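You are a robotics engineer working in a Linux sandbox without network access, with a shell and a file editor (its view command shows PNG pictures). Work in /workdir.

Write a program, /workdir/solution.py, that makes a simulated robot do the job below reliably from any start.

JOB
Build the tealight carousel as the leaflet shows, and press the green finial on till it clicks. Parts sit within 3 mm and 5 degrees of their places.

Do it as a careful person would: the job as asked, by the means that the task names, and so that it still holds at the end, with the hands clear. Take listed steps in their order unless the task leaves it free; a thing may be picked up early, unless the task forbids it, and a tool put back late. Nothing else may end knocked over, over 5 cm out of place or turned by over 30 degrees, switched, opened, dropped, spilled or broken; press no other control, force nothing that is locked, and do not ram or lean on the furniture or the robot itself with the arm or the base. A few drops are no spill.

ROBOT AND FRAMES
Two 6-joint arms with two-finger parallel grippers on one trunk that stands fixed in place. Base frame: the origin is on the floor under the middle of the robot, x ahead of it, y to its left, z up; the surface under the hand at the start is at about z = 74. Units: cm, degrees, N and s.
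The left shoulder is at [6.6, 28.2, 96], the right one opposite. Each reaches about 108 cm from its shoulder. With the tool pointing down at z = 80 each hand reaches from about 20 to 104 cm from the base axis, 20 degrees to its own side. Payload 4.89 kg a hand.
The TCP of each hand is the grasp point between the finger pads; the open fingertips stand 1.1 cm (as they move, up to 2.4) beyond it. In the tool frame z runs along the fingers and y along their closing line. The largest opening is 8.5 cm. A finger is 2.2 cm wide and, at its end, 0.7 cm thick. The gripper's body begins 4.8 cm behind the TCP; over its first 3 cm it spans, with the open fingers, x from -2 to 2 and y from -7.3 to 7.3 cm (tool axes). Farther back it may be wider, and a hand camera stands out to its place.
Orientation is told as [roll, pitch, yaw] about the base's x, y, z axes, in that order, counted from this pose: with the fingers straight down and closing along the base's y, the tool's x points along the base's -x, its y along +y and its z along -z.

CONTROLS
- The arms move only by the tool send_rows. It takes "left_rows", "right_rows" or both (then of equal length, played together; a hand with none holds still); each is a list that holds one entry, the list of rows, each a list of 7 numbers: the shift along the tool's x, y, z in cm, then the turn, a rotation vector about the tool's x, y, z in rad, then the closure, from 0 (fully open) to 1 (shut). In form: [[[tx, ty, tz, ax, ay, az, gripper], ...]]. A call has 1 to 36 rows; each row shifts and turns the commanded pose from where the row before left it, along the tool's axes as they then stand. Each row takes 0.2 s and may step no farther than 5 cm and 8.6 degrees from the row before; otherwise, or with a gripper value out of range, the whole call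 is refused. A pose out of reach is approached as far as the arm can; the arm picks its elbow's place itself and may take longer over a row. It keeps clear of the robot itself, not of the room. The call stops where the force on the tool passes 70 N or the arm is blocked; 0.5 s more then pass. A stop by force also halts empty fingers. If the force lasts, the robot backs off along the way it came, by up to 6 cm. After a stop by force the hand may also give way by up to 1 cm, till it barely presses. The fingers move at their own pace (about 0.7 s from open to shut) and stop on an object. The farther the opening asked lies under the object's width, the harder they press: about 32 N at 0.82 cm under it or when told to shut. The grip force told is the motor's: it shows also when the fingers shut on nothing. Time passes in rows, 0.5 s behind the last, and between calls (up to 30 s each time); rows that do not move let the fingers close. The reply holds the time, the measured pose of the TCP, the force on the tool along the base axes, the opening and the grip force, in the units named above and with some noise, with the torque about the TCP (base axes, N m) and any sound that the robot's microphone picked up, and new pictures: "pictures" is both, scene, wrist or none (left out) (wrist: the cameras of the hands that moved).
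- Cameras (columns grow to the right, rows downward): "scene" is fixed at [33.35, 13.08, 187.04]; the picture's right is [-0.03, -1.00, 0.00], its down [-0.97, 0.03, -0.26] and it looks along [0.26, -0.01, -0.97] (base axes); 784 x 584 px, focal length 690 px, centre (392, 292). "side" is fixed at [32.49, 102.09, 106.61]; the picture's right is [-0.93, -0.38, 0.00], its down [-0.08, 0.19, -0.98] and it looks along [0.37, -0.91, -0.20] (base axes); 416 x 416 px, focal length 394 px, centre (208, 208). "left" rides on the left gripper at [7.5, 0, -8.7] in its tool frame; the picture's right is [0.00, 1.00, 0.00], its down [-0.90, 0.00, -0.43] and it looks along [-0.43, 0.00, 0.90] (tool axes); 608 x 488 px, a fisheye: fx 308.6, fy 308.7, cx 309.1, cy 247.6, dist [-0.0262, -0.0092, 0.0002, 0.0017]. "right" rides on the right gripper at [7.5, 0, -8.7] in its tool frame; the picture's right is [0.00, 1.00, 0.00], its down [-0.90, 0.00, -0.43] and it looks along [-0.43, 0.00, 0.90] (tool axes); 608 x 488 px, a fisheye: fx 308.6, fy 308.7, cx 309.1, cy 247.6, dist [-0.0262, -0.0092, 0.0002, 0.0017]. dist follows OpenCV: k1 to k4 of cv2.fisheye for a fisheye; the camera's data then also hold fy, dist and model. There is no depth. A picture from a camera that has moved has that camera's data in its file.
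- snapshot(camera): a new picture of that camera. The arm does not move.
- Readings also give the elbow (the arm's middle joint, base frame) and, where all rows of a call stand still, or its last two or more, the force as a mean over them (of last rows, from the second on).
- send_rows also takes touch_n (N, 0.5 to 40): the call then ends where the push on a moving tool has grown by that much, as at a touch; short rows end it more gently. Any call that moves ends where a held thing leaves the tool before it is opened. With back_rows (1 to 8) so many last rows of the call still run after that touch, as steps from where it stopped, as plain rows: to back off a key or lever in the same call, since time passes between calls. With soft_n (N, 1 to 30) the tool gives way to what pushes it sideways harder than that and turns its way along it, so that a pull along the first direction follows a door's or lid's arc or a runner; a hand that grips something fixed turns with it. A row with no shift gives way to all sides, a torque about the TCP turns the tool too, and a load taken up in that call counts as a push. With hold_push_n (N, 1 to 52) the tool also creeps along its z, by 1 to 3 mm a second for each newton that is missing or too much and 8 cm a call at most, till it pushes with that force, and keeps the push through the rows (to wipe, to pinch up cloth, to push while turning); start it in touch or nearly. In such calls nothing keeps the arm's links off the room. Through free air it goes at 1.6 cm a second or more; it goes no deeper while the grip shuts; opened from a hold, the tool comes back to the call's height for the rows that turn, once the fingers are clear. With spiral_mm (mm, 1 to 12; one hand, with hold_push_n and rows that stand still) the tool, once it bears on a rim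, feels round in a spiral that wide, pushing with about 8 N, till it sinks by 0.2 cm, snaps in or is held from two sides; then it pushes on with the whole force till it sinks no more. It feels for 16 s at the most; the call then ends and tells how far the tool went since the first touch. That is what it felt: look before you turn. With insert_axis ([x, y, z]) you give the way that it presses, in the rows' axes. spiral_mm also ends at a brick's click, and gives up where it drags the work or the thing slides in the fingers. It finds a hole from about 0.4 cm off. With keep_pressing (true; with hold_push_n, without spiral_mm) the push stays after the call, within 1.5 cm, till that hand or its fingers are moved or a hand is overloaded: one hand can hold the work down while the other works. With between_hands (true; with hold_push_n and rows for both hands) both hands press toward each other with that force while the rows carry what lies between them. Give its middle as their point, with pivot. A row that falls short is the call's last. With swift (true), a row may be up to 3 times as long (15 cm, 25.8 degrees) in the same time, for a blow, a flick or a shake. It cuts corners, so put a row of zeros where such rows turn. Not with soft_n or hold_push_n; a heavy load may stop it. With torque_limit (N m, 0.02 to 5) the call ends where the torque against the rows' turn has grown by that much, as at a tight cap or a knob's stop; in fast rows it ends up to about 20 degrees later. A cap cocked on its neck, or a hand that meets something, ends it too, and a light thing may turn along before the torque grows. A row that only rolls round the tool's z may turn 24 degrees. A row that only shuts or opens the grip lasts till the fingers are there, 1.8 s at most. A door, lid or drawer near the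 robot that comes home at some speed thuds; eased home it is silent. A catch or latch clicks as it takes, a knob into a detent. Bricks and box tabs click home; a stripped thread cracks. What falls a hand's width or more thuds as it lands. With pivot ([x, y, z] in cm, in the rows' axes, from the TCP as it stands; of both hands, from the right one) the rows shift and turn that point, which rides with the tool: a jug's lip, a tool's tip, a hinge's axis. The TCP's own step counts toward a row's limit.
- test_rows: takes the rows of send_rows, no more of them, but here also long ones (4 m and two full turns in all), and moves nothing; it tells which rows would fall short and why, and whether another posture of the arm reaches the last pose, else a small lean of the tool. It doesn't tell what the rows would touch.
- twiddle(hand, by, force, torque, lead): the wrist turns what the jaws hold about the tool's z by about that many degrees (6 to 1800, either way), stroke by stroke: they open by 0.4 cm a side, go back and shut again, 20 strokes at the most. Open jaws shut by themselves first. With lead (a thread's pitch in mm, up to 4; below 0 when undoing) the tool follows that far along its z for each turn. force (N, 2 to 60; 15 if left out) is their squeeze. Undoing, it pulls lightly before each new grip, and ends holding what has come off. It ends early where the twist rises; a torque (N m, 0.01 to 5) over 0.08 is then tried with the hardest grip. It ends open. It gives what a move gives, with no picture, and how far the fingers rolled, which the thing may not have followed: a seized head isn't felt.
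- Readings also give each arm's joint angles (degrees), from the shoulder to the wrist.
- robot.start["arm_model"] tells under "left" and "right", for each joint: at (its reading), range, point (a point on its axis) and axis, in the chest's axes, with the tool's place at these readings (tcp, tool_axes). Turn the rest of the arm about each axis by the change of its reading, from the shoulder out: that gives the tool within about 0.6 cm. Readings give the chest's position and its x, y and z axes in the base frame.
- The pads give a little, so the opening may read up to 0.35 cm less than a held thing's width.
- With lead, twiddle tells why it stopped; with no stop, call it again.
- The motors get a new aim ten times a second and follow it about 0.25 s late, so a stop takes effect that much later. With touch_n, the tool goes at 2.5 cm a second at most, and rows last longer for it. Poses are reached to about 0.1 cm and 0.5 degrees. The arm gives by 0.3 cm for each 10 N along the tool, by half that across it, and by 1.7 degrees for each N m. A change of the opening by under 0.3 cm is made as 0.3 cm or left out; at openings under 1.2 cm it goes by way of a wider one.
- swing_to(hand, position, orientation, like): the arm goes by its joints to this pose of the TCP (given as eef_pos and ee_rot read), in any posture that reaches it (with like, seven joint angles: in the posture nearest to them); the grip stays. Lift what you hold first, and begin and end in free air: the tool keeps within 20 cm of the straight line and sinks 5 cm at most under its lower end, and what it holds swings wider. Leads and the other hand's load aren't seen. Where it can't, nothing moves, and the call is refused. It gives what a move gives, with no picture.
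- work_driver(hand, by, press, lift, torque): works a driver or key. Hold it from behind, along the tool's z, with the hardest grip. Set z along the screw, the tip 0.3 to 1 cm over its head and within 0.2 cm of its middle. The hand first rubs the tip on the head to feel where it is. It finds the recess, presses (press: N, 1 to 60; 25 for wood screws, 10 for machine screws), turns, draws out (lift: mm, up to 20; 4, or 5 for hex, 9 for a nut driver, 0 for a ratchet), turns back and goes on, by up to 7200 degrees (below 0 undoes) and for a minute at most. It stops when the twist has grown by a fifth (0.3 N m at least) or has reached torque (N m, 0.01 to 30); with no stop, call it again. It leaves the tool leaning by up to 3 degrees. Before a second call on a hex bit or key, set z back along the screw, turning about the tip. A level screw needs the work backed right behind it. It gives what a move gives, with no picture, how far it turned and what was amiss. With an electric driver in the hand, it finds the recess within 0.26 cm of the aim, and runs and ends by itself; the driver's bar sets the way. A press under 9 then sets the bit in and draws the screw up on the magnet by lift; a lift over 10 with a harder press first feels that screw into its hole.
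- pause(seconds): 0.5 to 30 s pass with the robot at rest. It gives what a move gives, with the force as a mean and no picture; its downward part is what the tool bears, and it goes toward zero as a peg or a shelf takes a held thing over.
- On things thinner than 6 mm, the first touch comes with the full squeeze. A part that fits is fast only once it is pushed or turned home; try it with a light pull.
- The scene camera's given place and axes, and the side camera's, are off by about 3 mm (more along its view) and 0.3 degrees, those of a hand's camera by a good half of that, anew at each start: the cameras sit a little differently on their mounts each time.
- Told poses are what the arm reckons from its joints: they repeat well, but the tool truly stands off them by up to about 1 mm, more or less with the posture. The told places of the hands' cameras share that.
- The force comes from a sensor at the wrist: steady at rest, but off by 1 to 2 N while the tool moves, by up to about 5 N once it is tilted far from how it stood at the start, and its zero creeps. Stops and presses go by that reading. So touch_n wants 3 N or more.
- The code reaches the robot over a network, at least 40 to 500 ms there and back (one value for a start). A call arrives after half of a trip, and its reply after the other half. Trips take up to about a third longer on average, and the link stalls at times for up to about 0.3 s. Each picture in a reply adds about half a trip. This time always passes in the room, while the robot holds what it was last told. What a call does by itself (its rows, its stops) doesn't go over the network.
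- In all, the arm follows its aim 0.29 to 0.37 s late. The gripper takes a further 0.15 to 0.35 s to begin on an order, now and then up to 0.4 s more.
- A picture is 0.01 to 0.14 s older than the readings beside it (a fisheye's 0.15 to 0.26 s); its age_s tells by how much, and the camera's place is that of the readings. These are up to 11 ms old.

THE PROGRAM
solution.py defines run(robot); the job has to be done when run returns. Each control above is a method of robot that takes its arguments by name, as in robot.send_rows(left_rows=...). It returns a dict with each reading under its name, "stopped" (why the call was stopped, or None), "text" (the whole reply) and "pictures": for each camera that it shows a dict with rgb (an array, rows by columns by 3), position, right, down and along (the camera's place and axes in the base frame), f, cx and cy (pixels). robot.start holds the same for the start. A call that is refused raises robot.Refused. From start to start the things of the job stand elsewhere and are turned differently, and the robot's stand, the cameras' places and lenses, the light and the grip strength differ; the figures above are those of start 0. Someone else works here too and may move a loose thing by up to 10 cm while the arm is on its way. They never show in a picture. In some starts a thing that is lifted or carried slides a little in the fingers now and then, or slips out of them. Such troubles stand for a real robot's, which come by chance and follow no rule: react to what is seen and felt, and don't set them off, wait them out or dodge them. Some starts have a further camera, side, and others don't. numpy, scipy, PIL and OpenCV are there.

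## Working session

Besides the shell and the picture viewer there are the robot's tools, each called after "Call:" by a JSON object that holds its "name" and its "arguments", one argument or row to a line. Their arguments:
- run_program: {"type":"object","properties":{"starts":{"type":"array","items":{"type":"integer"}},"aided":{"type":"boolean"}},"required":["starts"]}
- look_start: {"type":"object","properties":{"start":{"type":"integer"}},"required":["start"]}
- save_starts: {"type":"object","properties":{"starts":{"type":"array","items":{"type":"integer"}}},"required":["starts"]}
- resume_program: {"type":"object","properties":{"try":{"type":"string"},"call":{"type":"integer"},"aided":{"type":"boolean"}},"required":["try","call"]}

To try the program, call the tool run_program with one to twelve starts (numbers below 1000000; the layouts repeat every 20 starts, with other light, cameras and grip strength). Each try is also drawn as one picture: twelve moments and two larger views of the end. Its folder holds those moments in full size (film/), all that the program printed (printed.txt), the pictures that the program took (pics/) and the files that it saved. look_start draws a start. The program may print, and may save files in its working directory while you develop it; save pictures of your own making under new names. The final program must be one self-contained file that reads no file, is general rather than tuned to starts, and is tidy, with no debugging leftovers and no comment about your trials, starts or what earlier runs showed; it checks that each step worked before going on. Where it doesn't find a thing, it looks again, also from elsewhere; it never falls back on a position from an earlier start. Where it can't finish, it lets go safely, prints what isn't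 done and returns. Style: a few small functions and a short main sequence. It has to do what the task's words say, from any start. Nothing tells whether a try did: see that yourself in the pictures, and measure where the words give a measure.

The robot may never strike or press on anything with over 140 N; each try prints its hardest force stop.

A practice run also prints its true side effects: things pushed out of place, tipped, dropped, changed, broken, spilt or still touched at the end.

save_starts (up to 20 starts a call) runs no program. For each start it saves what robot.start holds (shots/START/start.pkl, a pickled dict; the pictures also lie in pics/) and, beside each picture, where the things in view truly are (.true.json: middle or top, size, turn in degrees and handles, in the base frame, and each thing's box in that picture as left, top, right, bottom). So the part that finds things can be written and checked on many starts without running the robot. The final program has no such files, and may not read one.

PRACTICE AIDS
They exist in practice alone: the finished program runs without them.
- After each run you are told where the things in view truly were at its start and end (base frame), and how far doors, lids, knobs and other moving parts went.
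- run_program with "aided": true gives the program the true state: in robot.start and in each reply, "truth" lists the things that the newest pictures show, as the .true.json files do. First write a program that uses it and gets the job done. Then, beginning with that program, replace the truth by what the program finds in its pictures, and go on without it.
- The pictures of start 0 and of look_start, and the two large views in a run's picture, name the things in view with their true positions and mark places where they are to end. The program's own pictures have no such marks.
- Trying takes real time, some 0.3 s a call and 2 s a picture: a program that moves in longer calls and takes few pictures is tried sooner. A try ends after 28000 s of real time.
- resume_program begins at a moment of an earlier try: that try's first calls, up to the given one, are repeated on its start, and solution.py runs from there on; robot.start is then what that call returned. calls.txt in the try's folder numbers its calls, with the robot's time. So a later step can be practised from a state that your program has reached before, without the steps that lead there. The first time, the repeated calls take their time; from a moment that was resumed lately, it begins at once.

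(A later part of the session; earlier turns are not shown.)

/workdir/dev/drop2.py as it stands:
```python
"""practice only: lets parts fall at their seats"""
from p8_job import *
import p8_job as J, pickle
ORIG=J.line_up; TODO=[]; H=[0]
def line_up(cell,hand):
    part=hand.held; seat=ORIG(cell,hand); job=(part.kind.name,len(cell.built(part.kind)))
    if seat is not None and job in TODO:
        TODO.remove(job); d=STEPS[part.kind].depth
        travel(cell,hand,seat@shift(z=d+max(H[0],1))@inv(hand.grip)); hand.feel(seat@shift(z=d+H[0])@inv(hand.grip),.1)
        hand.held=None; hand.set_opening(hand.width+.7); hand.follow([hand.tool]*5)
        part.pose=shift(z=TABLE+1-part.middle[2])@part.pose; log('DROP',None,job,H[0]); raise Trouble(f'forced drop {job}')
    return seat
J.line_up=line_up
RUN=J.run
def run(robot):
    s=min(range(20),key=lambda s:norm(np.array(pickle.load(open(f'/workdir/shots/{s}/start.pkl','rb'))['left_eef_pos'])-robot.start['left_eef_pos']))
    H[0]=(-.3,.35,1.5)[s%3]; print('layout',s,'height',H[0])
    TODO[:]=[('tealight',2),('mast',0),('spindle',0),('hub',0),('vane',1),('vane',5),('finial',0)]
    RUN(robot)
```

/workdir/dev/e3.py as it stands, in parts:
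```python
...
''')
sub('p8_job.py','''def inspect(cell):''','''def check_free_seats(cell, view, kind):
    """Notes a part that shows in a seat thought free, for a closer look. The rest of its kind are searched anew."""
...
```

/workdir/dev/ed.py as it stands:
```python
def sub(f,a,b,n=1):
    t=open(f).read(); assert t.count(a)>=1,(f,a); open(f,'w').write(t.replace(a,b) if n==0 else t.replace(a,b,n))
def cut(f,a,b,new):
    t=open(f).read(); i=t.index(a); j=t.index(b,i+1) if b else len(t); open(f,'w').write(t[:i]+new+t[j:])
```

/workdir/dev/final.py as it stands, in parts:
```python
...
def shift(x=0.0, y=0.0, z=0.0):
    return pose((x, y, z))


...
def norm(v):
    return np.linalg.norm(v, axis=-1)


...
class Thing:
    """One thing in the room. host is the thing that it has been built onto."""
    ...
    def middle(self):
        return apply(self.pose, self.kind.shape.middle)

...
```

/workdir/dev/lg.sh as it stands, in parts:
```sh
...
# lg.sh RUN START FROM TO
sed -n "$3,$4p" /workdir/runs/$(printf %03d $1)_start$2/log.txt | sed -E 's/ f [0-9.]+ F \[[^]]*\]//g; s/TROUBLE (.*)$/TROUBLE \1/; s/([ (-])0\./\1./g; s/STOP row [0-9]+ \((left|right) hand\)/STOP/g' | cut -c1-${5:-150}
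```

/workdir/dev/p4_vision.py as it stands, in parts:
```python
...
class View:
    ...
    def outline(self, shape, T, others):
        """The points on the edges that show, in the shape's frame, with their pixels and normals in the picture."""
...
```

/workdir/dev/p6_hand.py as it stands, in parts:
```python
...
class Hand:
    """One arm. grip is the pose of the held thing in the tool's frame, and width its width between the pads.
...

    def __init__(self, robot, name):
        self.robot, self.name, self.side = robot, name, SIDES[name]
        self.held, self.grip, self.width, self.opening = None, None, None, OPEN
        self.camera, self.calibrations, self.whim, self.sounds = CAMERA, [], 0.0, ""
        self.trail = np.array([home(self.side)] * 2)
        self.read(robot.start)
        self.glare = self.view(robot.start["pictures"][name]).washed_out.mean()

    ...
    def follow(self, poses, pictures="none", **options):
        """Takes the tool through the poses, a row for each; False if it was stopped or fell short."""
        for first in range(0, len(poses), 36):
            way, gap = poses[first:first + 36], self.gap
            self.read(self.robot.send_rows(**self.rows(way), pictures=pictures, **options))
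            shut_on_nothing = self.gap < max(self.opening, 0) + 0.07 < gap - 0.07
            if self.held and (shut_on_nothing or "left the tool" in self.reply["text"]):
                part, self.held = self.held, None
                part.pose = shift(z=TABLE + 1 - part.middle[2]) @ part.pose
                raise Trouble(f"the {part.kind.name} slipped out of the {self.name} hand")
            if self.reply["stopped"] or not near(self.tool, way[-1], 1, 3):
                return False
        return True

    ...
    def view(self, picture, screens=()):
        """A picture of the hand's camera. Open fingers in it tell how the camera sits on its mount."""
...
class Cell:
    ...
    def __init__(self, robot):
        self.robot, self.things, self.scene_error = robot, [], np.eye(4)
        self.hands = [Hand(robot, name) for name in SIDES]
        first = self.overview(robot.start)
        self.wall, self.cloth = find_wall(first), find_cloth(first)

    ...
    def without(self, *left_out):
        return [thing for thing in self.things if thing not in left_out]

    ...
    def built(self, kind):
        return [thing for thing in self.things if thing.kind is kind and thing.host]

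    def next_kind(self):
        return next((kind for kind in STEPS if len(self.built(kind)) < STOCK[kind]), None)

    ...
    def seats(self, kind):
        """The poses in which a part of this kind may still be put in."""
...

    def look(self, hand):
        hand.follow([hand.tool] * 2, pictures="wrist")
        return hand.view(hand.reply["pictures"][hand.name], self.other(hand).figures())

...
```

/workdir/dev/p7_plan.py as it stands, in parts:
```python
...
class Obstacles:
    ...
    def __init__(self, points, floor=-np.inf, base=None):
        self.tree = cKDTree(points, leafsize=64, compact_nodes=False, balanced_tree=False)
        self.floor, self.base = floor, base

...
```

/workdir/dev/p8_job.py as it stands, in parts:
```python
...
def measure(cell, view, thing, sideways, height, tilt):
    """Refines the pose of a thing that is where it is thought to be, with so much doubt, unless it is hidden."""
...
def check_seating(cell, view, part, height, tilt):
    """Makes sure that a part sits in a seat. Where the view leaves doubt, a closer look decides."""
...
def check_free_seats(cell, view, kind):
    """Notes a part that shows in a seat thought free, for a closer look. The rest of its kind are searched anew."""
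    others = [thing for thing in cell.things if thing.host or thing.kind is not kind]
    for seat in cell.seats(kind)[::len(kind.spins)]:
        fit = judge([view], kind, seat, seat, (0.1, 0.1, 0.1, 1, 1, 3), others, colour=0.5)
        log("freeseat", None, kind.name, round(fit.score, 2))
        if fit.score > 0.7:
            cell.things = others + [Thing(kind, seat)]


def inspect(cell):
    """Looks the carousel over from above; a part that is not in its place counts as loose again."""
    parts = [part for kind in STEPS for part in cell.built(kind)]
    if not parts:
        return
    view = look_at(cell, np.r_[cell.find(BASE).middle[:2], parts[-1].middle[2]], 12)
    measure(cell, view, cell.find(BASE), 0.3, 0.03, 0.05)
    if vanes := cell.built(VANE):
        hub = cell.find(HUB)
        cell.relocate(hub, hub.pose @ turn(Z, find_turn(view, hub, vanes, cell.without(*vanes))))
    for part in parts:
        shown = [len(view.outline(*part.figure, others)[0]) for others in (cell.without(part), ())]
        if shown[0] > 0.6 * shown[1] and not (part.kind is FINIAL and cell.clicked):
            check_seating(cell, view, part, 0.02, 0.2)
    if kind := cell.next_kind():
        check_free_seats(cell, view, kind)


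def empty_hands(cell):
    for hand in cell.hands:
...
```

```bash
cd /workdir/dev; for s in 0 4 9; do echo == $s; awk '/DROP.*mast/{f=1} f{print; n++} n>75{exit}' ../runs/044_start$s/log.txt | sed -E 's/ f [0-9.]+ F \[[^]]*\]//g; s/left t=.*\] right t=[^]]*\]//; s/([ (-])0\./\1./g' | cut -c1-130 | grep -v "^[0-9]* \(pick\|taken\|side\|held\)" | head -60; done
```

```text
== 0
78 DROP ('mast', 0) -.3
79 TROUBLE  forced drop ('mast', 0)  
80 measure base .88 (63.76 7.82 74.17) yaw 93.6 tilt .1 d [ .03 -.   -.01]
81 measure tealight .97 (59.46 2.82 75.96) yaw 4.2 tilt .9 d [ .01 -.01 -.01]
82 measure tealight .88 (68.16 12.83 76.00) yaw -9.8 tilt .8 d [0.02 .01 .04]
83 measure tealight .89 (68.71 3.39 76.01) yaw 94.7 tilt 1.8 d [ .02 -.02  .03]
84 measure tealight .98 (58.84 12.21 75.96) yaw -11.2 tilt 1.2 d [ .01 -.02  .  ]
85 freeseat mast .64
86 install mast 0 t=312.2
87 locate mast .75 (63.74 7.71 75.90) yaw 3.7 tilt .4
88 install spindle 0 t=317.4
89 locate spindle .95 (60.22 23.41 74.00) yaw -.0 tilt .1
91 measure spindle .89 (60.21 23.39 74.05) yaw -.0 tilt .2 d [-.01 -.02  .05]
93 measure base .89 (63.77 7.83 74.16) yaw 93.6 tilt .6 d [-.01  .07 -.03]
94 measure mast .85 (63.75 7.71 75.97) yaw 2.7 tilt .7 d [ .02 -.01  .  ]
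95 measure base .92 (63.77 7.82 74.16) yaw 93.6 tilt .5 d [-.   -.02 -.  ]
96 measure mast .86 (63.74 7.60 75.94) yaw 3.7 tilt 1.0 d [-.   -.05 -.03]
99 DROP ('spindle', 0) -.3
100 TROUBLE  forced drop ('spindle', 0)  
101 measure base .93 (63.75 7.83 74.17) yaw 93.7 tilt .5 d [-.02  .01  .01]
102 measure tealight .98 (59.45 2.82 76.00) yaw 5.3 tilt 1.3 d [-.   -.02 -.01]
103 measure tealight .71 (68.13 12.81 75.94) yaw -8.9 tilt 1.2 d [-.01 -.04  .01]
104 measure tealight .86 (68.69 3.39 76.03) yaw 94.9 tilt 2.2 d [-.01 -.02  .02]
105 measure tealight .97 (58.80 12.21 75.92) yaw -12.0 tilt 1.5 d [-.01 -.02 -.  ]
106 measure mast .65 (63.69 7.78 75.95) yaw 3.7 tilt .4 d [-.03  .1   .01]
107 freeseat spindle .89
108 install spindle 0 t=378.9
109 locate spindle .87 (63.74 7.81 85.69) yaw 123.4 tilt .1
110 install hub 0 t=384.5
111 locate hub .91 (37.85 13.52 74.10) yaw 63.6 tilt .2
113 measure hub .98 (37.87 13.53 74.12) yaw 63.5 tilt .1 d [0.02 .01 .02]
115 measure base .93 (63.74 7.83 74.16) yaw 93.7 tilt .3 d [-.02  .03 -.02]
116 measure spindle .95 (63.72 7.85 85.66) yaw 123.5 tilt .1 d [ .01  .01 -.  ]
117 measure base .94 (63.74 7.79 74.17) yaw 93.7 tilt .3 d [-.   -.03  .01]
120 DROP ('hub', 0) -.3
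121 TROUBLE  forced drop ('hub', 0)  
122 measure base .78 (63.76 7.76 74.16) yaw 93.6 tilt .3 d [ .03 -.03 -.01]
123 measure tealight .87 (59.46 2.75 75.99) yaw 6.1 tilt 1.1 d [-.    .    .01]
124 measure tealight .82 (68.16 12.77 75.95) yaw -9.0 tilt .9 d [0.01 .03 .01]
125 measure tealight .71 (68.71 3.23 75.99) yaw 93.9 tilt 2.0 d [ .01 -.08  .01]
126 measure tealight .92 (58.81 12.17 75.94) yaw -11.3 tilt 1.3 d [-.01  .03  .  ]
127 measure spindle .45 (63.74 7.80 85.66) yaw 123.4 tilt .2 d [-.    .02  .  ]
128 locate spindle .17 (63.76 7.76 85.66) yaw 94.0 tilt .9
129 tumbled spindle .07 (63.58 8.21 82.23) yaw 28.6 tilt 3.1
130 TROUBLE  the spindle does not sit right  
131 measure base .76 (63.76 7.78 74.15) yaw 93.8 tilt .3 d [-.01  .02 -.  ]
132 measure tealight .98 (59.46 2.78 75.98) yaw 8.1 tilt 1.1 d [0.   .02 .01]
133 measure tealight .18 (68.19 12.88 75.93) yaw -9.1 tilt 1.0 d [0.04 .08 .  ]
134 locate tealight .42 (68.65 13.08 75.80) yaw 3.7 tilt .2
135 tumbled tealight .69 (68.15 12.89 77.69) yaw -5.1 tilt 179.2
136 wick [0.25, .42] 1.0
137 measure tealight .59 (68.71 3.28 75.98) yaw 95.3 tilt 2.1 d [-.01  .03  .01]
138 measure tealight .63 (58.82 12.18 75.93) yaw -10.6 tilt 1.3 d [0.03 .01 .01]
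139 freeseat spindle .22
140 install spindle 0 t=469.6
141 moved [('hub', array([63.7,  7.8, 75. ])), ('spindle', array([63.7,  7.8, 89.2]))]
142 survey {}
143 locate spindle .11 (63.19 7.70 85.66) yaw 93.2 tilt .5
144 tumbled spindle -.08 (59.12 4.68 77.14) yaw 19.3 tilt 98.0
145 moved []
== 4
78 DROP ('mast', 0) .35
79 TROUBLE  forced drop ('mast', 0)  
80 measure base .88 (66.09 15.77 74.07) yaw 13.0 tilt .2 d [ .03 -.03  .01]
81 measure tealight .90 (69.64 21.43 75.91) yaw -13.3 tilt 1.5 d [0.01 .01 .03]
82 measure tealight .97 (60.52 19.26 75.86) yaw -19.5 tilt 1.0 d [-.02  .01 -.01]
83 measure tealight .97 (62.57 10.14 75.84) yaw 25.5 tilt .9 d [ .01 -.03 -.01]
84 measure tealight .91 (71.73 12.25 75.90) yaw -30.4 tilt .5 d [-.02 -.05  .04]
85 freeseat mast .62
86 install mast 0 t=300.6
87 locate mast .75 (66.07 15.48 75.81) yaw -16.3 tilt .8
88 install spindle 0 t=304.8
89 locate spindle .95 (63.92 32.88 74.00) yaw -10.2 tilt .2
91 measure spindle .92 (63.90 32.84 74.01) yaw -10.6 tilt .1 d [-.01 -.03  .01]
93 measure base .87 (66.13 15.81 74.06) yaw 13.0 tilt .6 d [ .08  .11 -.03]
94 measure mast .85 (66.08 15.69 75.89) yaw -15.3 tilt .5 d [-.03  .05  .03]
95 measure base .88 (66.12 15.78 74.07) yaw 12.9 tilt .6 d [-.01 -.03  .01]
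96 measure mast .82 (66.07 15.66 75.90) yaw -16.3 tilt .4 d [-.01 -.01  .  ]
99 DROP ('spindle', 0) .35
100 TROUBLE  forced drop ('spindle', 0)  
101 measure base .87 (66.16 15.75 74.07) yaw 13.0 tilt .6 d [ .03 -.03 -.  ]
102 measure tealight .76 (69.70 21.38 75.81) yaw -13.5 tilt 1.4 d [-.02 -.05  .02]
103 measure tealight .98 (60.58 19.22 75.84) yaw -19.8 tilt 1.4 d [-.01 -.03 -.01]
104 measure tealight .98 (62.64 10.13 75.93) yaw 26.5 tilt 1.5 d [-.01 -.   -.01]
105 measure tealight .92 (71.80 12.21 75.91) yaw -28.5 tilt 1.4 d [-.02 -.04  .02]
106 measure mast .58 (66.19 15.64 75.90) yaw -12.9 tilt .5 d [ .04  .02 -.  ]
107 freeseat spindle .85
108 install spindle 0 t=365.1
109 locate spindle .84 (66.15 15.73 85.59) yaw 9.0 tilt .2
110 install hub 0 t=369.3
111 locate hub .91 (41.05 3.99 74.07) yaw 32.0 tilt .2
113 measure hub .00 (41.13 4.05 74.07) yaw 31.0 tilt .2 d [ .09  .06 -.  ]
114 TROUBLE  the hub is not where it was  
115 measure base .88 (66.17 15.80 74.06) yaw 13.0 tilt .2 d [ .01  .02 -.  ]
116 measure tealight .90 (69.72 21.46 75.85) yaw -12.5 tilt 1.4 d [0.01 .04 .01]
117 measure tealight .98 (60.60 19.29 75.86) yaw -19.2 tilt 1.0 d [0.01 .02 .  ]
118 measure tealight .98 (62.65 10.17 75.89) yaw 26.8 tilt 1.1 d [-.   -.01  .  ]
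119 measure tealight .71 (71.83 12.26 75.87) yaw -28.5 tilt 1.0 d [0.02 .01 .  ]
120 measure spindle .96 (66.16 15.77 85.57) yaw 7.8 tilt .3 d [-.    .01  .01]
121 freeseat hub .08
122 install hub 0 t=383.4
123 locate hub .38 (43.32 6.24 76.87) yaw -129.9 tilt 89.6
124 tumbled hub .94 (45.38 9.56 74.05) yaw -88.3 tilt .1
126 measure hub .96 (45.37 9.56 74.05) yaw 31.6 tilt .1 d [-.01 -.    .  ]
128 measure base .89 (66.15 15.75 74.05) yaw 13.0 tilt .2 d [-.02 -.05 -.01]
129 measure spindle .78 (66.15 15.74 85.56) yaw 7.5 tilt .2 d [0.02 .03 .  ]
130 measure base .86 (66.17 15.76 74.05) yaw 12.9 tilt .2 d [ .03  .01 -.01]
133 DROP ('hub', 0) .35
134 TROUBLE  forced drop ('hub', 0)  
135 measure base .75 (66.20 15.80 74.05) yaw 13.2 tilt .2 d [0.02 .04 .  ]
136 measure tealight .71 (69.73 21.48 75.83) yaw -11.5 tilt 1.4 d [-.    .    .01]
137 measure tealight .97 (60.60 19.28 75.85) yaw -19.5 tilt 1.0 d [-.01  .02 -.  ]
138 measure tealight .71 (62.68 10.19 75.88) yaw 27.4 tilt 1.1 d [-.02  .04  .01]
139 measure tealight .57 (71.85 12.22 75.86) yaw -29.0 tilt 1.1 d [-.02 -.06  .01]
140 measure spindle .36 (66.13 15.80 85.55) yaw 7.8 tilt .1 d [-.06  .01 -.  ]
141 locate spindle .15 (65.10 16.70 75.80) yaw -.0 tilt .2
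142 tumbled spindle .31 (64.74 16.42 75.79) yaw .1 tilt .2
143 TROUBLE  the spindle does not sit right  
144 measure base .74 (66.11 15.78 74.05) yaw 13.0 tilt .2 d [-.09 -.02 -.  ]
145 measure tealight .72 (69.69 21.46 75.84) yaw -10.7 tilt 1.5 d [0.03 .01 .01]
146 measure tealight .98 (60.53 19.26 75.85) yaw -20.6 tilt 1.0 d [ .01 -.02  .  ]
== 9
78 DROP ('mast', 0) -.3
79 TROUBLE  forced drop ('mast', 0)  
80 measure base .76 (76.49 8.39 74.08) yaw 8.4 tilt .0 d [ .06 -.03 -.01]
81 measure tealight .98 (71.19 12.33 75.89) yaw 10.1 tilt .7 d [-.01  .02  .01]
82 measure tealight .69 (80.39 13.71 75.89) yaw -5.1 tilt 1.3 d [0.01 .   .01]
83 measure tealight .94 (72.58 3.12 75.91) yaw 1.3 tilt 1.9 d [-.    .04  .03]
84 measure tealight .89 (81.85 4.45 75.89) yaw -35.5 tilt 2.2 d [ .07 -.01  .02]
85 freeseat mast .65
86 install mast 0 t=329.8
87 locate mast .46 (76.04 8.20 75.80) yaw -.6 tilt .5
88 tumbled mast .80 (76.50 8.40 75.86) yaw -49.8 tilt .2
89 install spindle 0 t=338.6
90 locate spindle .94 (74.36 24.07 73.96) yaw .2 tilt .1
92 measure spindle .85 (74.38 24.06 74.00) yaw -.3 tilt .1 d [ .03 -.01  .04]
94 measure base .81 (76.48 8.50 74.06) yaw 8.3 tilt .2 d [0.03 .1  .01]
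95 measure mast .74 (76.54 8.36 75.84) yaw -50.0 tilt .6 d [-.03 -.1  -.02]
96 measure base .83 (76.45 8.48 74.07) yaw 8.2 tilt .2 d [-.04 -.02  .01]
97 measure mast .86 (76.54 8.25 75.83) yaw -50.7 tilt .9 d [ .03 -.06 -.02]
100 DROP ('spindle', 0) -.3
101 TROUBLE  forced drop ('spindle', 0)  
102 measure base .87 (76.49 8.51 74.08) yaw 8.4 tilt .2 d [0.05 .03 .01]
103 measure tealight .98 (71.19 12.43 75.89) yaw 10.0 tilt .9 d [-.01 -.04  .02]
104 measure tealight .65 (80.34 13.76 75.86) yaw -4.2 tilt 1.4 d [-.05 -.09 -.  ]
105 measure tealight .98 (72.59 3.20 75.93) yaw -.7 tilt 1.8 d [ .   -.05  .03]
106 measure tealight .81 (81.85 4.55 75.90) yaw -36.1 tilt 2.3 d [-.01 -.03  .02]
107 measure mast .48 (76.63 8.34 75.84) yaw -50.7 tilt 1.0 d [ .04  .06 -.  ]
108 locate mast .49 (76.62 8.15 76.45) yaw -27.1 tilt 1.3
109 tumbled mast .48 (76.52 8.33 75.73) yaw 14.6 tilt .3
110 TROUBLE  the mast does not sit right  
111 moved [('mast', array([76.6,  8.4, 81.6])), ('spindle', array([76.4,  8.5, 75. ]))]
112 survey {}
113 measure base .88 (76.48 8.47 74.09) yaw 8.4 tilt .2 d [-.01 -.04  .01]
114 measure tealight .98 (71.18 12.38 75.91) yaw 11.1 tilt .8 d [ .   -.01  .03]
115 measure tealight .67 (80.39 13.80 75.90) yaw -2.9 tilt 1.4 d [0.05 .09 .03]
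116 measure tealight .98 (72.58 3.15 75.94) yaw -2.4 tilt 1.7 d [ .01 -.01  .03]
117 measure tealight .89 (81.86 4.50 75.92) yaw -36.2 tilt 2.5 d [0.02 .   .03]
118 freeseat mast .31
119 install mast 0 t=422.3
120 moved [('mast', array([76.8,  8.4, 82.1]))]
121 survey {}
122 locate mast .44 (76.30 8.58 75.76) yaw 66.3 tilt 1.0
123 tumbled mast .49 (76.45 8.36 75.81) yaw -28.8 tilt .3
124 moved []
125 survey {}
126 locate mast .48 (76.63 8.01 76.42) yaw -29.5 tilt .7
127 tumbled mast .47 (76.38 8.42 76.39) yaw -17.7 tilt .4
128 moved []
129 survey {}
130 locate mast .58 (76.27 8.06 75.80) yaw -1.7 tilt .2
131 tumbled mast .47 (76.40 8.35 75.77) yaw -25.3 tilt .3
132 locate mast .45 (76.59 7.94 76.41) yaw -8.5 tilt .4
133 tumbled mast .49 (76.52 8.37 76.38) yaw 33.6 tilt .4
134 locate mast .46 (76.81 8.72 76.42) yaw -5.8 tilt .6
135 tumbled mast .44 (76.68 8.42 76.35) yaw 23.8 tilt .4
136 locate mast .48 (76.56 8.49 76.38) yaw 25.7 tilt .5
137 tumbled mast .45 (76.62 8.37 75.82) yaw -6.3 tilt .1
138 TROUBLE  no loose mast is in sight  
139 moved []
140 survey {}
141 measure base .85 (76.60 8.38 74.08) yaw 7.2 tilt .2 d [ .12 -.09 -.  ]
```

```bash
cd /workdir/dev; cat p7_plan.py
```

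```text
from p6_hand import *


# ---------------------------------------------------------------- planning

Plan = namedtuple("Plan", "cost hand grip pose")
NO_PLAN = Plan(np.inf, None, None, None)
RELEASE, HOVER = 0.7, 4.5
SETTING_DOWN = 7.0
CHANCE = np.random.default_rng(0)


class Obstacles:
    """Points to keep clear of, over a floor on which the base may stand."""

    def __init__(self, points, floor=-np.inf, base=None):
        self.tree = cKDTree(points, leafsize=64, compact_nodes=False, balanced_tree=False)
        self.floor, self.base = floor, base

    def distance(self, points, limit):
        on_base = self.base is not None and norm(points[..., :2] - self.base.middle[:2]) < 9.5
        height = points[..., 2] - self.floor - 1.8 * on_base
        return np.minimum(self.tree.query(points, distance_upper_bound=limit)[0], height)


def arm_points(figures):
    return [apply(T, shape.surface(1.5 if shape in BALLS.values() else 0.6)) for shape, T in figures]


@functools.cache
def parked_arm(side):
    return Obstacles(np.vstack(arm_points(arm_figures(side, home(side), joints_for(side, home(side)), OPEN))))


def obstacles(cell, left_out=None, hands=()):
    """The room, the things but the one left out, and the arms of these hands."""
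    clouds = [KEEP_OFF.surface(1.2), WALL.surface(1.2) + (cell.wall - 1.2) * X, cell.cloth]
    clouds += [apply(thing.pose, thing.kind.shape.surface(np.clip(thing.kind.shape.radius / 25, 0.25, 1)))
               for thing in cell.without(left_out)]
    clouds += [points for hand in hands for points in arm_points(hand.figures())]
    return Obstacles(np.vstack(clouds), TABLE, cell.find(BASE))


@functools.cache
def gripper_points(gap):
    """Points on the gripper, each with the room that it is to be left."""
    clouds = [shape.surface(pitch) for shape, pitch in zip(gripper(gap), (0.45, 1.3, 1.3))]
    return np.vstack(clouds), np.repeat((0.15, 0.8, 0.9), [len(points) for points in clouds])


def clearance(around, tools, gap, side=None, cargo=np.zeros((0, 3))):
    """For each tool pose: the spare room round the gripper, its cargo and, if a side is given, that arm."""
    points, margins = gripper_points(round(max(gap, 0), 1))
    groups = [(around, apply(tools, np.vstack([points, cargo])), np.r_[margins, np.zeros(len(cargo))])]
    if side:
        balls = arm_at(side, np.nan_to_num(joints_for(side, tools)))[1]
        groups += [(around, balls, BALL_RADII + 0.5), (parked_arm(-side), balls, BALL_RADII + 4)]
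    room = np.full(len(tools), 3.0)
    for around, points, margins in groups:
        room = np.minimum(room, (around.distance(points, 3 + margins.max()) - margins).min(1))
    return room


def crowding(room):
    """The cost of so little spare room."""
    return np.inf if room < 0 else 3 * max(0, 0.8 - room) ** 2 + 0.1 * (3 - room)


def backed(tool, *distances):
    return np.array([tool @ shift(z=-distance) for distance in distances])


def raised(tool, *heights):
    return np.array([shift(z=height) @ tool for height in heights])


def strain(hand, ways):
    """For each way (a few tool poses): a cost for the wrist's travel and the arm's stretch; inf if out of reach."""
    joints = joints_for(hand.side, ways).reshape(len(ways), -1, 6)
    travel = np.abs(joints[:, 0] - hand.joints) @ (0.006, 0, 0, 0.002, 0.002, 0.003)
    near_limits = np.maximum(0, np.maximum(LIMITS[:, 0] + 22 - joints, joints - LIMITS[:, 1] + 22)).sum(2).max(1)
    reachable = np.isfinite(joints).all((1, 2)) & (np.ptp(joints[..., 5], axis=1) < 90)
    return np.where(reachable, travel + near_limits / 15 + hand.whim * CHANCE.random(len(ways)), np.inf)


def cheapest(costs, complete, patience):
    """The best plan: complete(index) makes the plan of one option, which costs at least costs[index].

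    Once there is a plan, the search ends after so many options in a row that are no better.
    """
    best, idle = NO_PLAN, 0
    for index in np.argsort(costs):
        if costs[index] + 0.2 >= best.cost or idle > patience:
            break
        plan = complete(index)
        best, idle = (plan, 0) if plan.cost < best.cost else (best, idle + (best.cost < np.inf))
    return best


def plan_placing(cell, around, hand, kind, grip, chosen=None):
    """The seat at which this hand best puts in a part that it holds by this grip, or the one chosen before."""
    seats, depth = cell.seats(kind), STEPS[kind].depth
    if not len(seats):
        return NO_PLAN
    ways = np.array([raised(seat @ grip.tool, min(depth / 4, 0.4), depth / 2, depth + 1, depth + 5) for seat in seats])
    costs = strain(hand, ways)
    if chosen is not None:
        costs += 2 * np.abs(seats - chosen).sum((1, 2)).clip(0, 2)

    def complete(index):
        room = clearance(around, ways[index], grip.width + RELEASE, hand.side)
        return Plan(costs[index] + (crowding(room[2]) if room.min() > -0.1 else np.inf), hand, grip, seats[index])

    return cheapest(costs, complete, 6)


def plan_meeting(cell, around, giver, first, second):
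    """Where the part is best held for two grips at once: low over the table, and away from the carousel."""
    left, right = (first, second)[::giver.side]
    up, across = -unit(left.tool[:3, 2] + right.tool[:3, 2]), unit(right.tool[:3, 2] - left.tool[:3, 2])
    level = inv(pose((first.tool[:3, 3] + second.tool[:3, 3]) / 2, np.c_[np.cross(across, up), across, up]))
    spots = box(cell.wall - np.array([57, 49, 41]), (-20, -10, 0, 10, 20), (83, 88, 96, 104))
    options = np.array([(*spot, pitch) for spot in spots for pitch in (0, -25)])
    poses = np.array([pose(option[:3]) @ turn(Y, option[3]) @ level for option in options])
    costs = (options[:, 2] - 83) / 12 + np.abs(options[:, 3]) / 80
    costs += np.maximum(0, 24 - norm(options[:, :2] - cell.find(BASE).middle[:2])) / 10
    sides = [(hand, grip, poses[:, None] @ backed(grip.tool, 0, HOVER))
             for hand, grip in ((giver, first), (cell.other(giver), second))]
    costs += sum(strain(hand, ways) for hand, _, ways in sides) / 2

    def complete(index):
        room = np.min([clearance(around, ways[index], grip.width + grip.spare, hand.side)
                       for hand, grip, ways in sides])
        return Plan(costs[index] + crowding(room - 2), cell.other(giver), second, poses[index])

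    return cheapest(costs, complete, 6)


def plan_handover(cell, around, giver, kind, first, placing):
    """The grip by which the other hand best takes a part over to put it in, and the part's pose for that."""
    seconds = [(number, grip._replace(tool=spin @ grip.tool)) for number, grip in enumerate(kind.grips) if grip.final
               for spin in kind.spins[::2]]
    apart = np.array([angle(first.tool[:3, 2], grip.tool[:3, 2]) for _, grip in seconds])
    costs = np.where(np.abs(apart - 92) < 45, [grip.cost for _, grip in seconds] + ((apart - 85) / 50) ** 2, np.inf)
    holding = Obstacles(np.vstack([apply(tool, gripper_points(round(first.width + extra, 1))[0]) for extra, tool in
                                   zip((0, RELEASE, RELEASE), backed(first.tool, 0, 0, 2))]))

    def complete(index):
        number, second = seconds[index]
        cost = costs[index] + placing(cell.other(giver), number)
        if cost < np.inf:
            cost += crowding(clearance(holding, backed(second.tool, 0, 1.5, 4), second.width + second.spare).min())
        meeting = plan_meeting(cell, around, giver, first, second) if cost < np.inf else NO_PLAN
        return meeting._replace(cost=cost + meeting.cost / 4)

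    return cheapest(costs, complete, 3)


def placing_costs(cell, around, kind):
    """What it costs a hand to put a part in by each of its kind's grips, worked out when first asked for."""
    return functools.cache(lambda hand, number: plan_placing(cell, around, hand, kind, kind.grips[number]).cost)


def plan_pick(cell, part):
    """The hand and the grip to pick a part up with, so that it can be put in, if need be by the other hand."""
    kind, around = part.kind, obstacles(cell, part)
    lying = kind.turned and abs(part.pose[2, 2]) < 0.97
    level = turn(Z, np.degrees(np.arctan2(part.pose[2, 1], part.pose[2, 0])) * lying)
    options = [(hand, number, grip._replace(tool=level @ spin @ grip.tool)) for number, grip in enumerate(kind.grips)
               for spin in kind.spins for hand in cell.hands if (part.pose @ level @ spin @ grip.tool)[2, 2] < -0.45]
    tools = part.pose @ np.array([grip.tool for _, _, grip in options])
    ways = np.concatenate([tools[:, None] @ backed(np.eye(4), 0, 1, 2.5, HOVER), (shift(z=4) @ tools)[:, None]], 1)
    costs = (angle(tools[:, :3, 2], -Z) / 45) ** 2 + [grip.cost + 2.5 * (not grip.final) for _, _, grip in options]
    efforts = [strain(hand, ways) + 3 * hand.glare for hand in cell.hands]
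    costs += np.where([hand is cell.hands[0] for hand, _, _ in options], *efforts)
    placing = placing_costs(cell, around, kind)

    @functools.cache
    def onward(hand, number):
        grip = kind.grips[number]
        if grip.final and placing(hand, number) < np.inf:
            return placing(hand, number)
        return 2.5 * grip.final + min(plan_handover(cell, around, hand, kind, grip, placing).cost, SETTING_DOWN)

    def complete(index):
        hand, number, grip = options[index]
        room = clearance(around, ways[index, :1], grip.width)[0]
        for spare, penalty in ((grip.spare, 0), (0.6, 3)) if room > 0 else ():
            approach = clearance(around, ways[index], grip.width + spare, hand.side).min()
            cost = penalty + crowding(room) + crowding(approach)
            if cost < np.inf:
                return Plan(costs[index] + cost + onward(hand, number), hand, grip._replace(spare=spare), part.pose)
        return NO_PLAN

    return cheapest(costs + 0.5, complete, 60 if kind.turned else 12)


def plan_setting_down(cell, around, hand, grip):
    """A free spot within easy reach, and a way for the held part to rest there."""
    kind = hand.held.kind
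    rests = [rest for rest in kind.rests if apply(rest, kind.shape.corners)[:, 2].min() < 0.5]
    handy = [rest @ spin for rest in rests[::3] for spin in kind.spins if (rest @ spin @ grip.tool)[2, 2] < -0.45]
    rests = np.array(handy + [rest @ spin for rest in rests if abs(rest[2, 2]) > 0.99 for spin in kind.spins])
    spots = box(cell.wall - np.arange(33, 60, 4), range(-28, 33, 4), [TABLE])
    roomy = np.minimum(around.tree.query(spots + Z)[0], 13) - np.abs(spots[:, 1]) / 20
    roomy += np.minimum(norm(spots - cell.find(BASE).pose[:3, 3]), 22)
    poses = np.concatenate([pose(spot) @ rests for spot in spots[np.argsort(-roomy)[:3]]])
    ways = np.array([raised(T @ grip.tool, 0.1, 2, 5) for T in poses])
    costs = strain(hand, ways) + (angle(ways[:, 0, :3, 2], -Z) / 45) ** 2 + np.repeat((0, 0.2, 0.4), len(rests))
    costs += 5 * (poses[:, 2, 2] < -0.5)

    def complete(index):
        room = clearance(around, ways[index], grip.width + RELEASE, hand.side).min()
        return Plan(costs[index] + crowding(room + 0.1), hand, grip, poses[index])

    return cheapest(costs, complete, 6)


def plan_view(cell, point, distance, sights, screens):
    """An empty hand and a tool pose whose camera shows the point past the screens, from about one of the sights."""
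    around = obstacles(cell, hands=[hand for hand in cell.hands if hand.held])
    leans = [np.eye(4)] + [turn(axis, tilt) for axis in circle(1, 0, 8) for tilt in (20, 40, 60)]
    tools = np.array([pose(point) @ lean @ turn(Z, yaw) @ DOWN @ shift(z=-distance - extra)
                      for lean in leans for yaw in range(0, 360, 30) for extra in (0, 5)])
    eyes, hands = (tools @ CAMERA)[:, :3, 3] - point, [hand for hand in cell.hands if not hand.held]
    costs = (angle(eyes[:, None], sights).min(1) / 30) ** 2 + (angle(tools[:, :3, 2], -Z) / 50) ** 2 + norm(eyes) / 15
    for thing, grow in itertools.product(screens, (0, 0.8)):
        back = inv(thing.pose)
        costs += 2 * thing.kind.shape.hides(apply(back, point + eyes), apply(back, point + Z), grow)
    costs = np.concatenate([costs + strain(hand, tools[:, None]) + 10 * hand.glare for hand in hands])

    def complete(index):
        hand, tool = hands[index // len(tools)], tools[index % len(tools)]
        return Plan(costs[index] + crowding(clearance(around, tool[None], OPEN, hand.side)[0] - 1.5), hand, None, tool)

    return cheapest(costs, complete, 12)


def plan_poking(cell, part, point, way):
    """A hand and a tool pose, as upright as can be, that bring the shut fingertips down to a point at a part.

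    From there they are free to push the part this way.
    """
    around, others, tools = obstacles(cell), obstacles(cell, part), []
    for yaw, tilt in itertools.product(range(0, 360, 30), TILTS):
        lowest = np.array([0.7 * np.sign(tilt), 0, fingertip(0)])
        tools.append(pose(point) @ turn(Z, yaw) @ DOWN @ turn(Y, -tilt) @ pose(-lowest))
    shifts = [0.5 * Z, 3 * Z, 0.3 * way, 0.6 * way, way, way + 3 * Z, -2 * Z]
    ways = np.array([[pose(step) @ tool for step in shifts] for tool in tools])
    costs = np.concatenate([(angle(ways[:, 0, :3, 2], -Z) / 15) ** 2 + strain(hand, ways) for hand in cell.hands])

    def complete(index):
        hand, steps = cell.hands[index // len(tools)], ways[index % len(tools)]
        room = min(*clearance(around, steps[:2], 0, hand.side), *clearance(others, steps[2:-1], 0, hand.side))
        return Plan(costs[index] + crowding(room), hand, None, tools[index % len(tools)])

    return cheapest(costs, complete, 6)


def pushes(cell, part):
    """Points behind a part, with the ways from them that push it out to where it has more room; the best first."""
    points, ways = apply(part.pose, part.kind.shape.surface(0.3)), circle(1, 0, 16)
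    level = TABLE + 0.4 + 1.8 * (points[:, 2].min() > TABLE + 1.4)
    pushed = points[points[:, 2] > level] + ways[:, None, None] * np.linspace(1.5, 6, 8)[:, None, None]
    room = obstacles(cell, part).tree.query(pushed)[0].min(2)
    gain = np.minimum(room[:, -1], 4) + 0.4 * np.minimum(norm(part.middle + 6 * ways - cell.find(BASE).middle), 18)
    for way in [ways[index] for index in np.argsort(-gain) if room[index].min() > 0.3][:8]:
        for share in (0, -0.4, 0.4):
            spot = part.middle + share * part.kind.shape.radius * part.pose[:3, 2 * part.kind.turned]
            lane = (points - spot)[np.abs(np.cross(way, points - spot)[:, 2]) < 1.6]
            yield np.r_[(spot + way * (np.min(lane @ way) - 1.5))[:2], level], 7 * way


def rows_along(side, waypoints):
    """Tool poses a row apart on the way through these joint angles, slower near both ends."""
    fine = np.vstack([np.linspace(a, b, 60) for a, b in zip(waypoints, waypoints[1:])])
    tools = arm_at(side, fine)[0]
    turns = Rotation.from_matrix(tools[:-1, :3, :3].swapaxes(1, 2) @ tools[1:, :3, :3]).magnitude()
    progress = np.r_[0, np.cumsum(np.maximum(norm(np.diff(tools[:, :3, 3], axis=0)) / 3.5, np.degrees(turns) / 6.5))]
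    rows = np.arange(1, int(progress[-1]) + 4)
    speeds = np.minimum(1, 0.4 * np.minimum(rows, rows[::-1]))
    marks = np.r_[0, np.cumsum(speeds)] * progress[-1] / speeds.sum()
    return arm_at(side, np.stack([np.interp(marks, progress, column) for column in fine.T], 1))[0]


def detours(hand, goal):
    """Joint angles from the tool to the goal: straight on, then by ever higher ways, then by ways drawn by chance."""
    def joints_near(tool, joints, otherwise):
        found = joints_for(hand.side, tool)[0]
        return found if np.abs(found - joints).max() < 70 else otherwise

    start, end = hand.joints, joints_for(hand.side, goal)[0]
    yield start, end
    bends = [(0 * Z, 0 * Z), (-10 * Z, 0 * Z)] + [(0 * Z, swerve) for swerve in circle(12, 0, 4) if hand.held]
    plain = [(rise, back, back, swerve) for rise in (0, 3, 6, 10, 16, 24, 34) for back, swerve in bends]
    drawn = [(CHANCE.uniform(-10, 30), *CHANCE.normal([-5 * Z, -5 * Z, 0 * Z], [[5], [5], [12]])) for _ in range(120)]
    for rise, *retreats, swerve in plain + drawn:
        vias, top = [], max(hand.tool[2, 3], goal[2, 3]) + rise
        for joints, tool in zip((start, end), (hand.tool @ pose(retreats[0]), goal @ pose(retreats[1]))):
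            behind, lift = joints_near(tool, joints, joints), max(0, top - tool[2, 3])
            leaned_back = behind - lift * np.array([0, 1, 0, 1, 0, 0])
            vias.append([behind, joints_near(shift(z=lift) @ tool, behind, leaned_back)])
        middle = (vias[0][1] + vias[1][1]) / 2
        middle = joints_near(pose(swerve) @ arm_at(hand.side, middle)[0][0], middle, middle)
        yield np.clip([start, *vias[0], middle, *vias[1][::-1], end], *LIMITS.T)


def routes(cell, hand, goal):
    """Tool poses to the goal: first ways with ample room, which may shrink toward the ends, then tighter ones."""
    around, tight = obstacles(cell, hand.held, [cell.other(hand)]), []
    cargo = apply(hand.grip, hand.held.kind.shape.surface(0.6)) if hand.held else np.zeros((0, 3))
    retrace = [hand.trail[::-1]] * int(near(hand.tool, hand.trail[-1], 0.5, 2) and near(goal, hand.trail[0], 0.5, 2))
    fresh = (rows_along(hand.side, way) for way in detours(hand, goal))
    for number, tools in enumerate(itertools.chain(retrace, fresh)):
        room = clearance(around, tools, hand.width if hand.held else hand.opening, hand.side, cargo)
        room[:7] = np.minimum(room[:7], clearance(around, tools[:7], hand.gap))
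        caution = min(1, (42 / (number + 1)) ** 1.5)
        needed = np.min([room[end] + 0.15 * caution * norm(tools[:, :3, 3] - tools[end, :3, 3]) for end in (0, -1)], 0)
        if np.all(room > np.minimum(needed, 0.8 + 1.7 * caution) - 0.2):
            yield tools
        elif np.all(room > np.minimum(needed, 0.3) - 0.2):
            tight.append((np.exp(-room).sum(), number, tools))
    yield from (tools for _, _, tools in sorted(tight))


def plan_route(cell, hand, goal):
    if np.isnan(joints_for(hand.side, goal)).any():
        raise Trouble(f"the {hand.name} hand does not reach its goal")
    for tools in routes(cell, hand, goal):
        if hand.can_follow([*tools[1:-1], goal]):
            hand.trail = tools
            return [*(hand.tool @ inv(tools[0]) @ tools[1:2]), *tools[2:-1], goal]
    raise Trouble(f"the {hand.name} hand has no free way")
```

```bash
cd /workdir/dev; mkdir -p bak10; cp p?_*.py bak10/; python - <<'E'
from ed import sub
sub('p6_hand.py', """    def __init__(self, robot, name):
        self.robot, self.name, self.side = robot, name, SIDES[name]
""", """    def __init__(self, robot, name, note_fall):
        self.robot, self.name, self.side, self.note_fall = robot, name, SIDES[name], note_fall
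""")
sub('p6_hand.py', """                part.pose = shift(z=TABLE + 1 - part.middle[2]) @ part.pose
                raise""", """                self.note_fall(part)
                raise""")
sub('p6_hand.py', "[Hand(robot, name) for name in SIDES]", "[Hand(robot, name, self.note_fall) for name in SIDES]")
sub('p6_hand.py', """    def look(self, hand):
""", """    def note_fall(self, part):
        \"\"\"Guesses where a part has landed: in a free seat right under it, or else on the table.\"\"\"
        below = [seat for seat in self.seats(part.kind) if norm((seat - part.pose)[:2, 3]) < 0.9]
        part.pose = below[0] if below else shift(z=TABLE + 1 - part.middle[2]) @ part.pose

    def look(self, hand):
""")
sub('p7_plan.py', '''    """The room, the things but the one left out, and the arms of these hands."""
''', '''    """The room, the things but the one left out, and the arms of these hands.

    With nothing left out, the next seat on the carousel's axis counts as taken: its part may have fallen into it.
    """
    kind = cell.next_kind()
    fallen = [Thing(kind, seat) for seat in cell.seats(kind)[:1]] if STOCK.get(kind) == 1 and not left_out else []
''')
sub('p7_plan.py', "for thing in cell.without(left_out)]\n    clouds += [points", "for thing in cell.without(left_out) + fallen]\n    clouds += [points")
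sub('p8_job.py', '''    """Looks the carousel over from above; a part that is not in its place counts as loose again."""
''', '''    """Looks the carousel over from above. A tealight, vane or finial that has left its place counts as loose again."""
''')
sub('p8_job.py', '''cell.without(*vanes))))
    for part in parts:
        shown = [len(view.outline(*part.figure, others)[0]) for others in (cell.without(part), ())]
        if shown[0] > 0.6 * shown[1] and not (part.kind is FINIAL and cell.clicked):
            check_seating(cell, view, part, 0.02, 0.2)
    if kind := cell.next_kind():
        check_free_seats(cell, view, kind)
''', '''cell.without(*vanes))))
        with contextlib.suppress(Trouble):
            measure(cell, view, hub, 0.1, 0.02, 0.2)
    if kind := cell.next_kind():
        check_free_seats(cell, view, kind)
    for part in cell.built(TEALIGHT) + vanes + cell.built(FINIAL) * (not cell.clicked):
        shown = [len(view.outline(*part.figure, others)[0]) for others in (cell.without(part), ())]
        if shown[0] > 0.6 * shown[1]:
            check_seating(cell, view, part, 0.02, 0.2)
''')
sub('p8_job.py', "        if fit.score > 0.7:\n            cell.things = others", "        if fit.score > 0.58:\n            cell.things = others")
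E
grep -h freeseat ../runs/04[34]_start*/log.txt | awk '{print $3, $4}' | sort | uniq -c | awk '{k[$2]=k[$2]" "$3} END{for(i in k) print i, k[i]}'; grep -n "Hand(" *.py | grep -v "^good\|^final"
```

```text
spindle  0.21 0.22 0.24 0.79 0.85 0.86 0.89
tealight  0.02 0.04 0.07 0.15 0.18 0.2 0.25 0.29 0.35 0.4 0.43 0.45 0.46 0.47 0.48 0.49 0.5 0.86 0.89 0.9 0.91 0.92 0.93 0.94
hub  0.08
mast  0.03 0.13 0.14 0.25 0.29 0.31 0.4 0.51 0.54 0.62 0.64 0.65 0.8 0.82
p6_hand.py:122:        self.hands = [Hand(robot, name, self.note_fall) for name in SIDES]
```

```bash
cd /workdir/dev; python - <<'E'
from ed import sub
sub('drop2.py', "part.pose=shift(z=TABLE+1-part.middle[2])@part.pose; log(", "H[1] and hand.note_fall(part)\n        part.pose=part.pose if H[1] else shift(z=TABLE+1-part.middle[2])@part.pose; log(")
sub('drop2.py', "H=[0]", "H=[0,0]")
sub('drop2.py', "print('layout',s,'height',H[0])", "H[1]=s%2; print('layout',s,'height',H[0],'noted',H[1])")
E
python -c "import drop2"; cat drop2.py | sed -n 5,14p
```

```text
def line_up(cell,hand):
    part=hand.held; seat=ORIG(cell,hand); job=(part.kind.name,len(cell.built(part.kind)))
    if seat is not None and job in TODO:
        TODO.remove(job); d=STEPS[part.kind].depth
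        travel(cell,hand,seat@shift(z=d+max(H[0],1))@inv(hand.grip)); hand.feel(seat@shift(z=d+H[0])@inv(hand.grip),.1)
        hand.held=None; hand.set_opening(hand.width+.7); hand.follow([hand.tool]*5)
        H[1] and hand.note_fall(part)
        part.pose=part.pose if H[1] else shift(z=TABLE+1-part.middle[2])@part.pose; log('DROP',None,job,H[0]); raise Trouble(f'forced drop {job}')
    return seat
J.line_up=line_up
```

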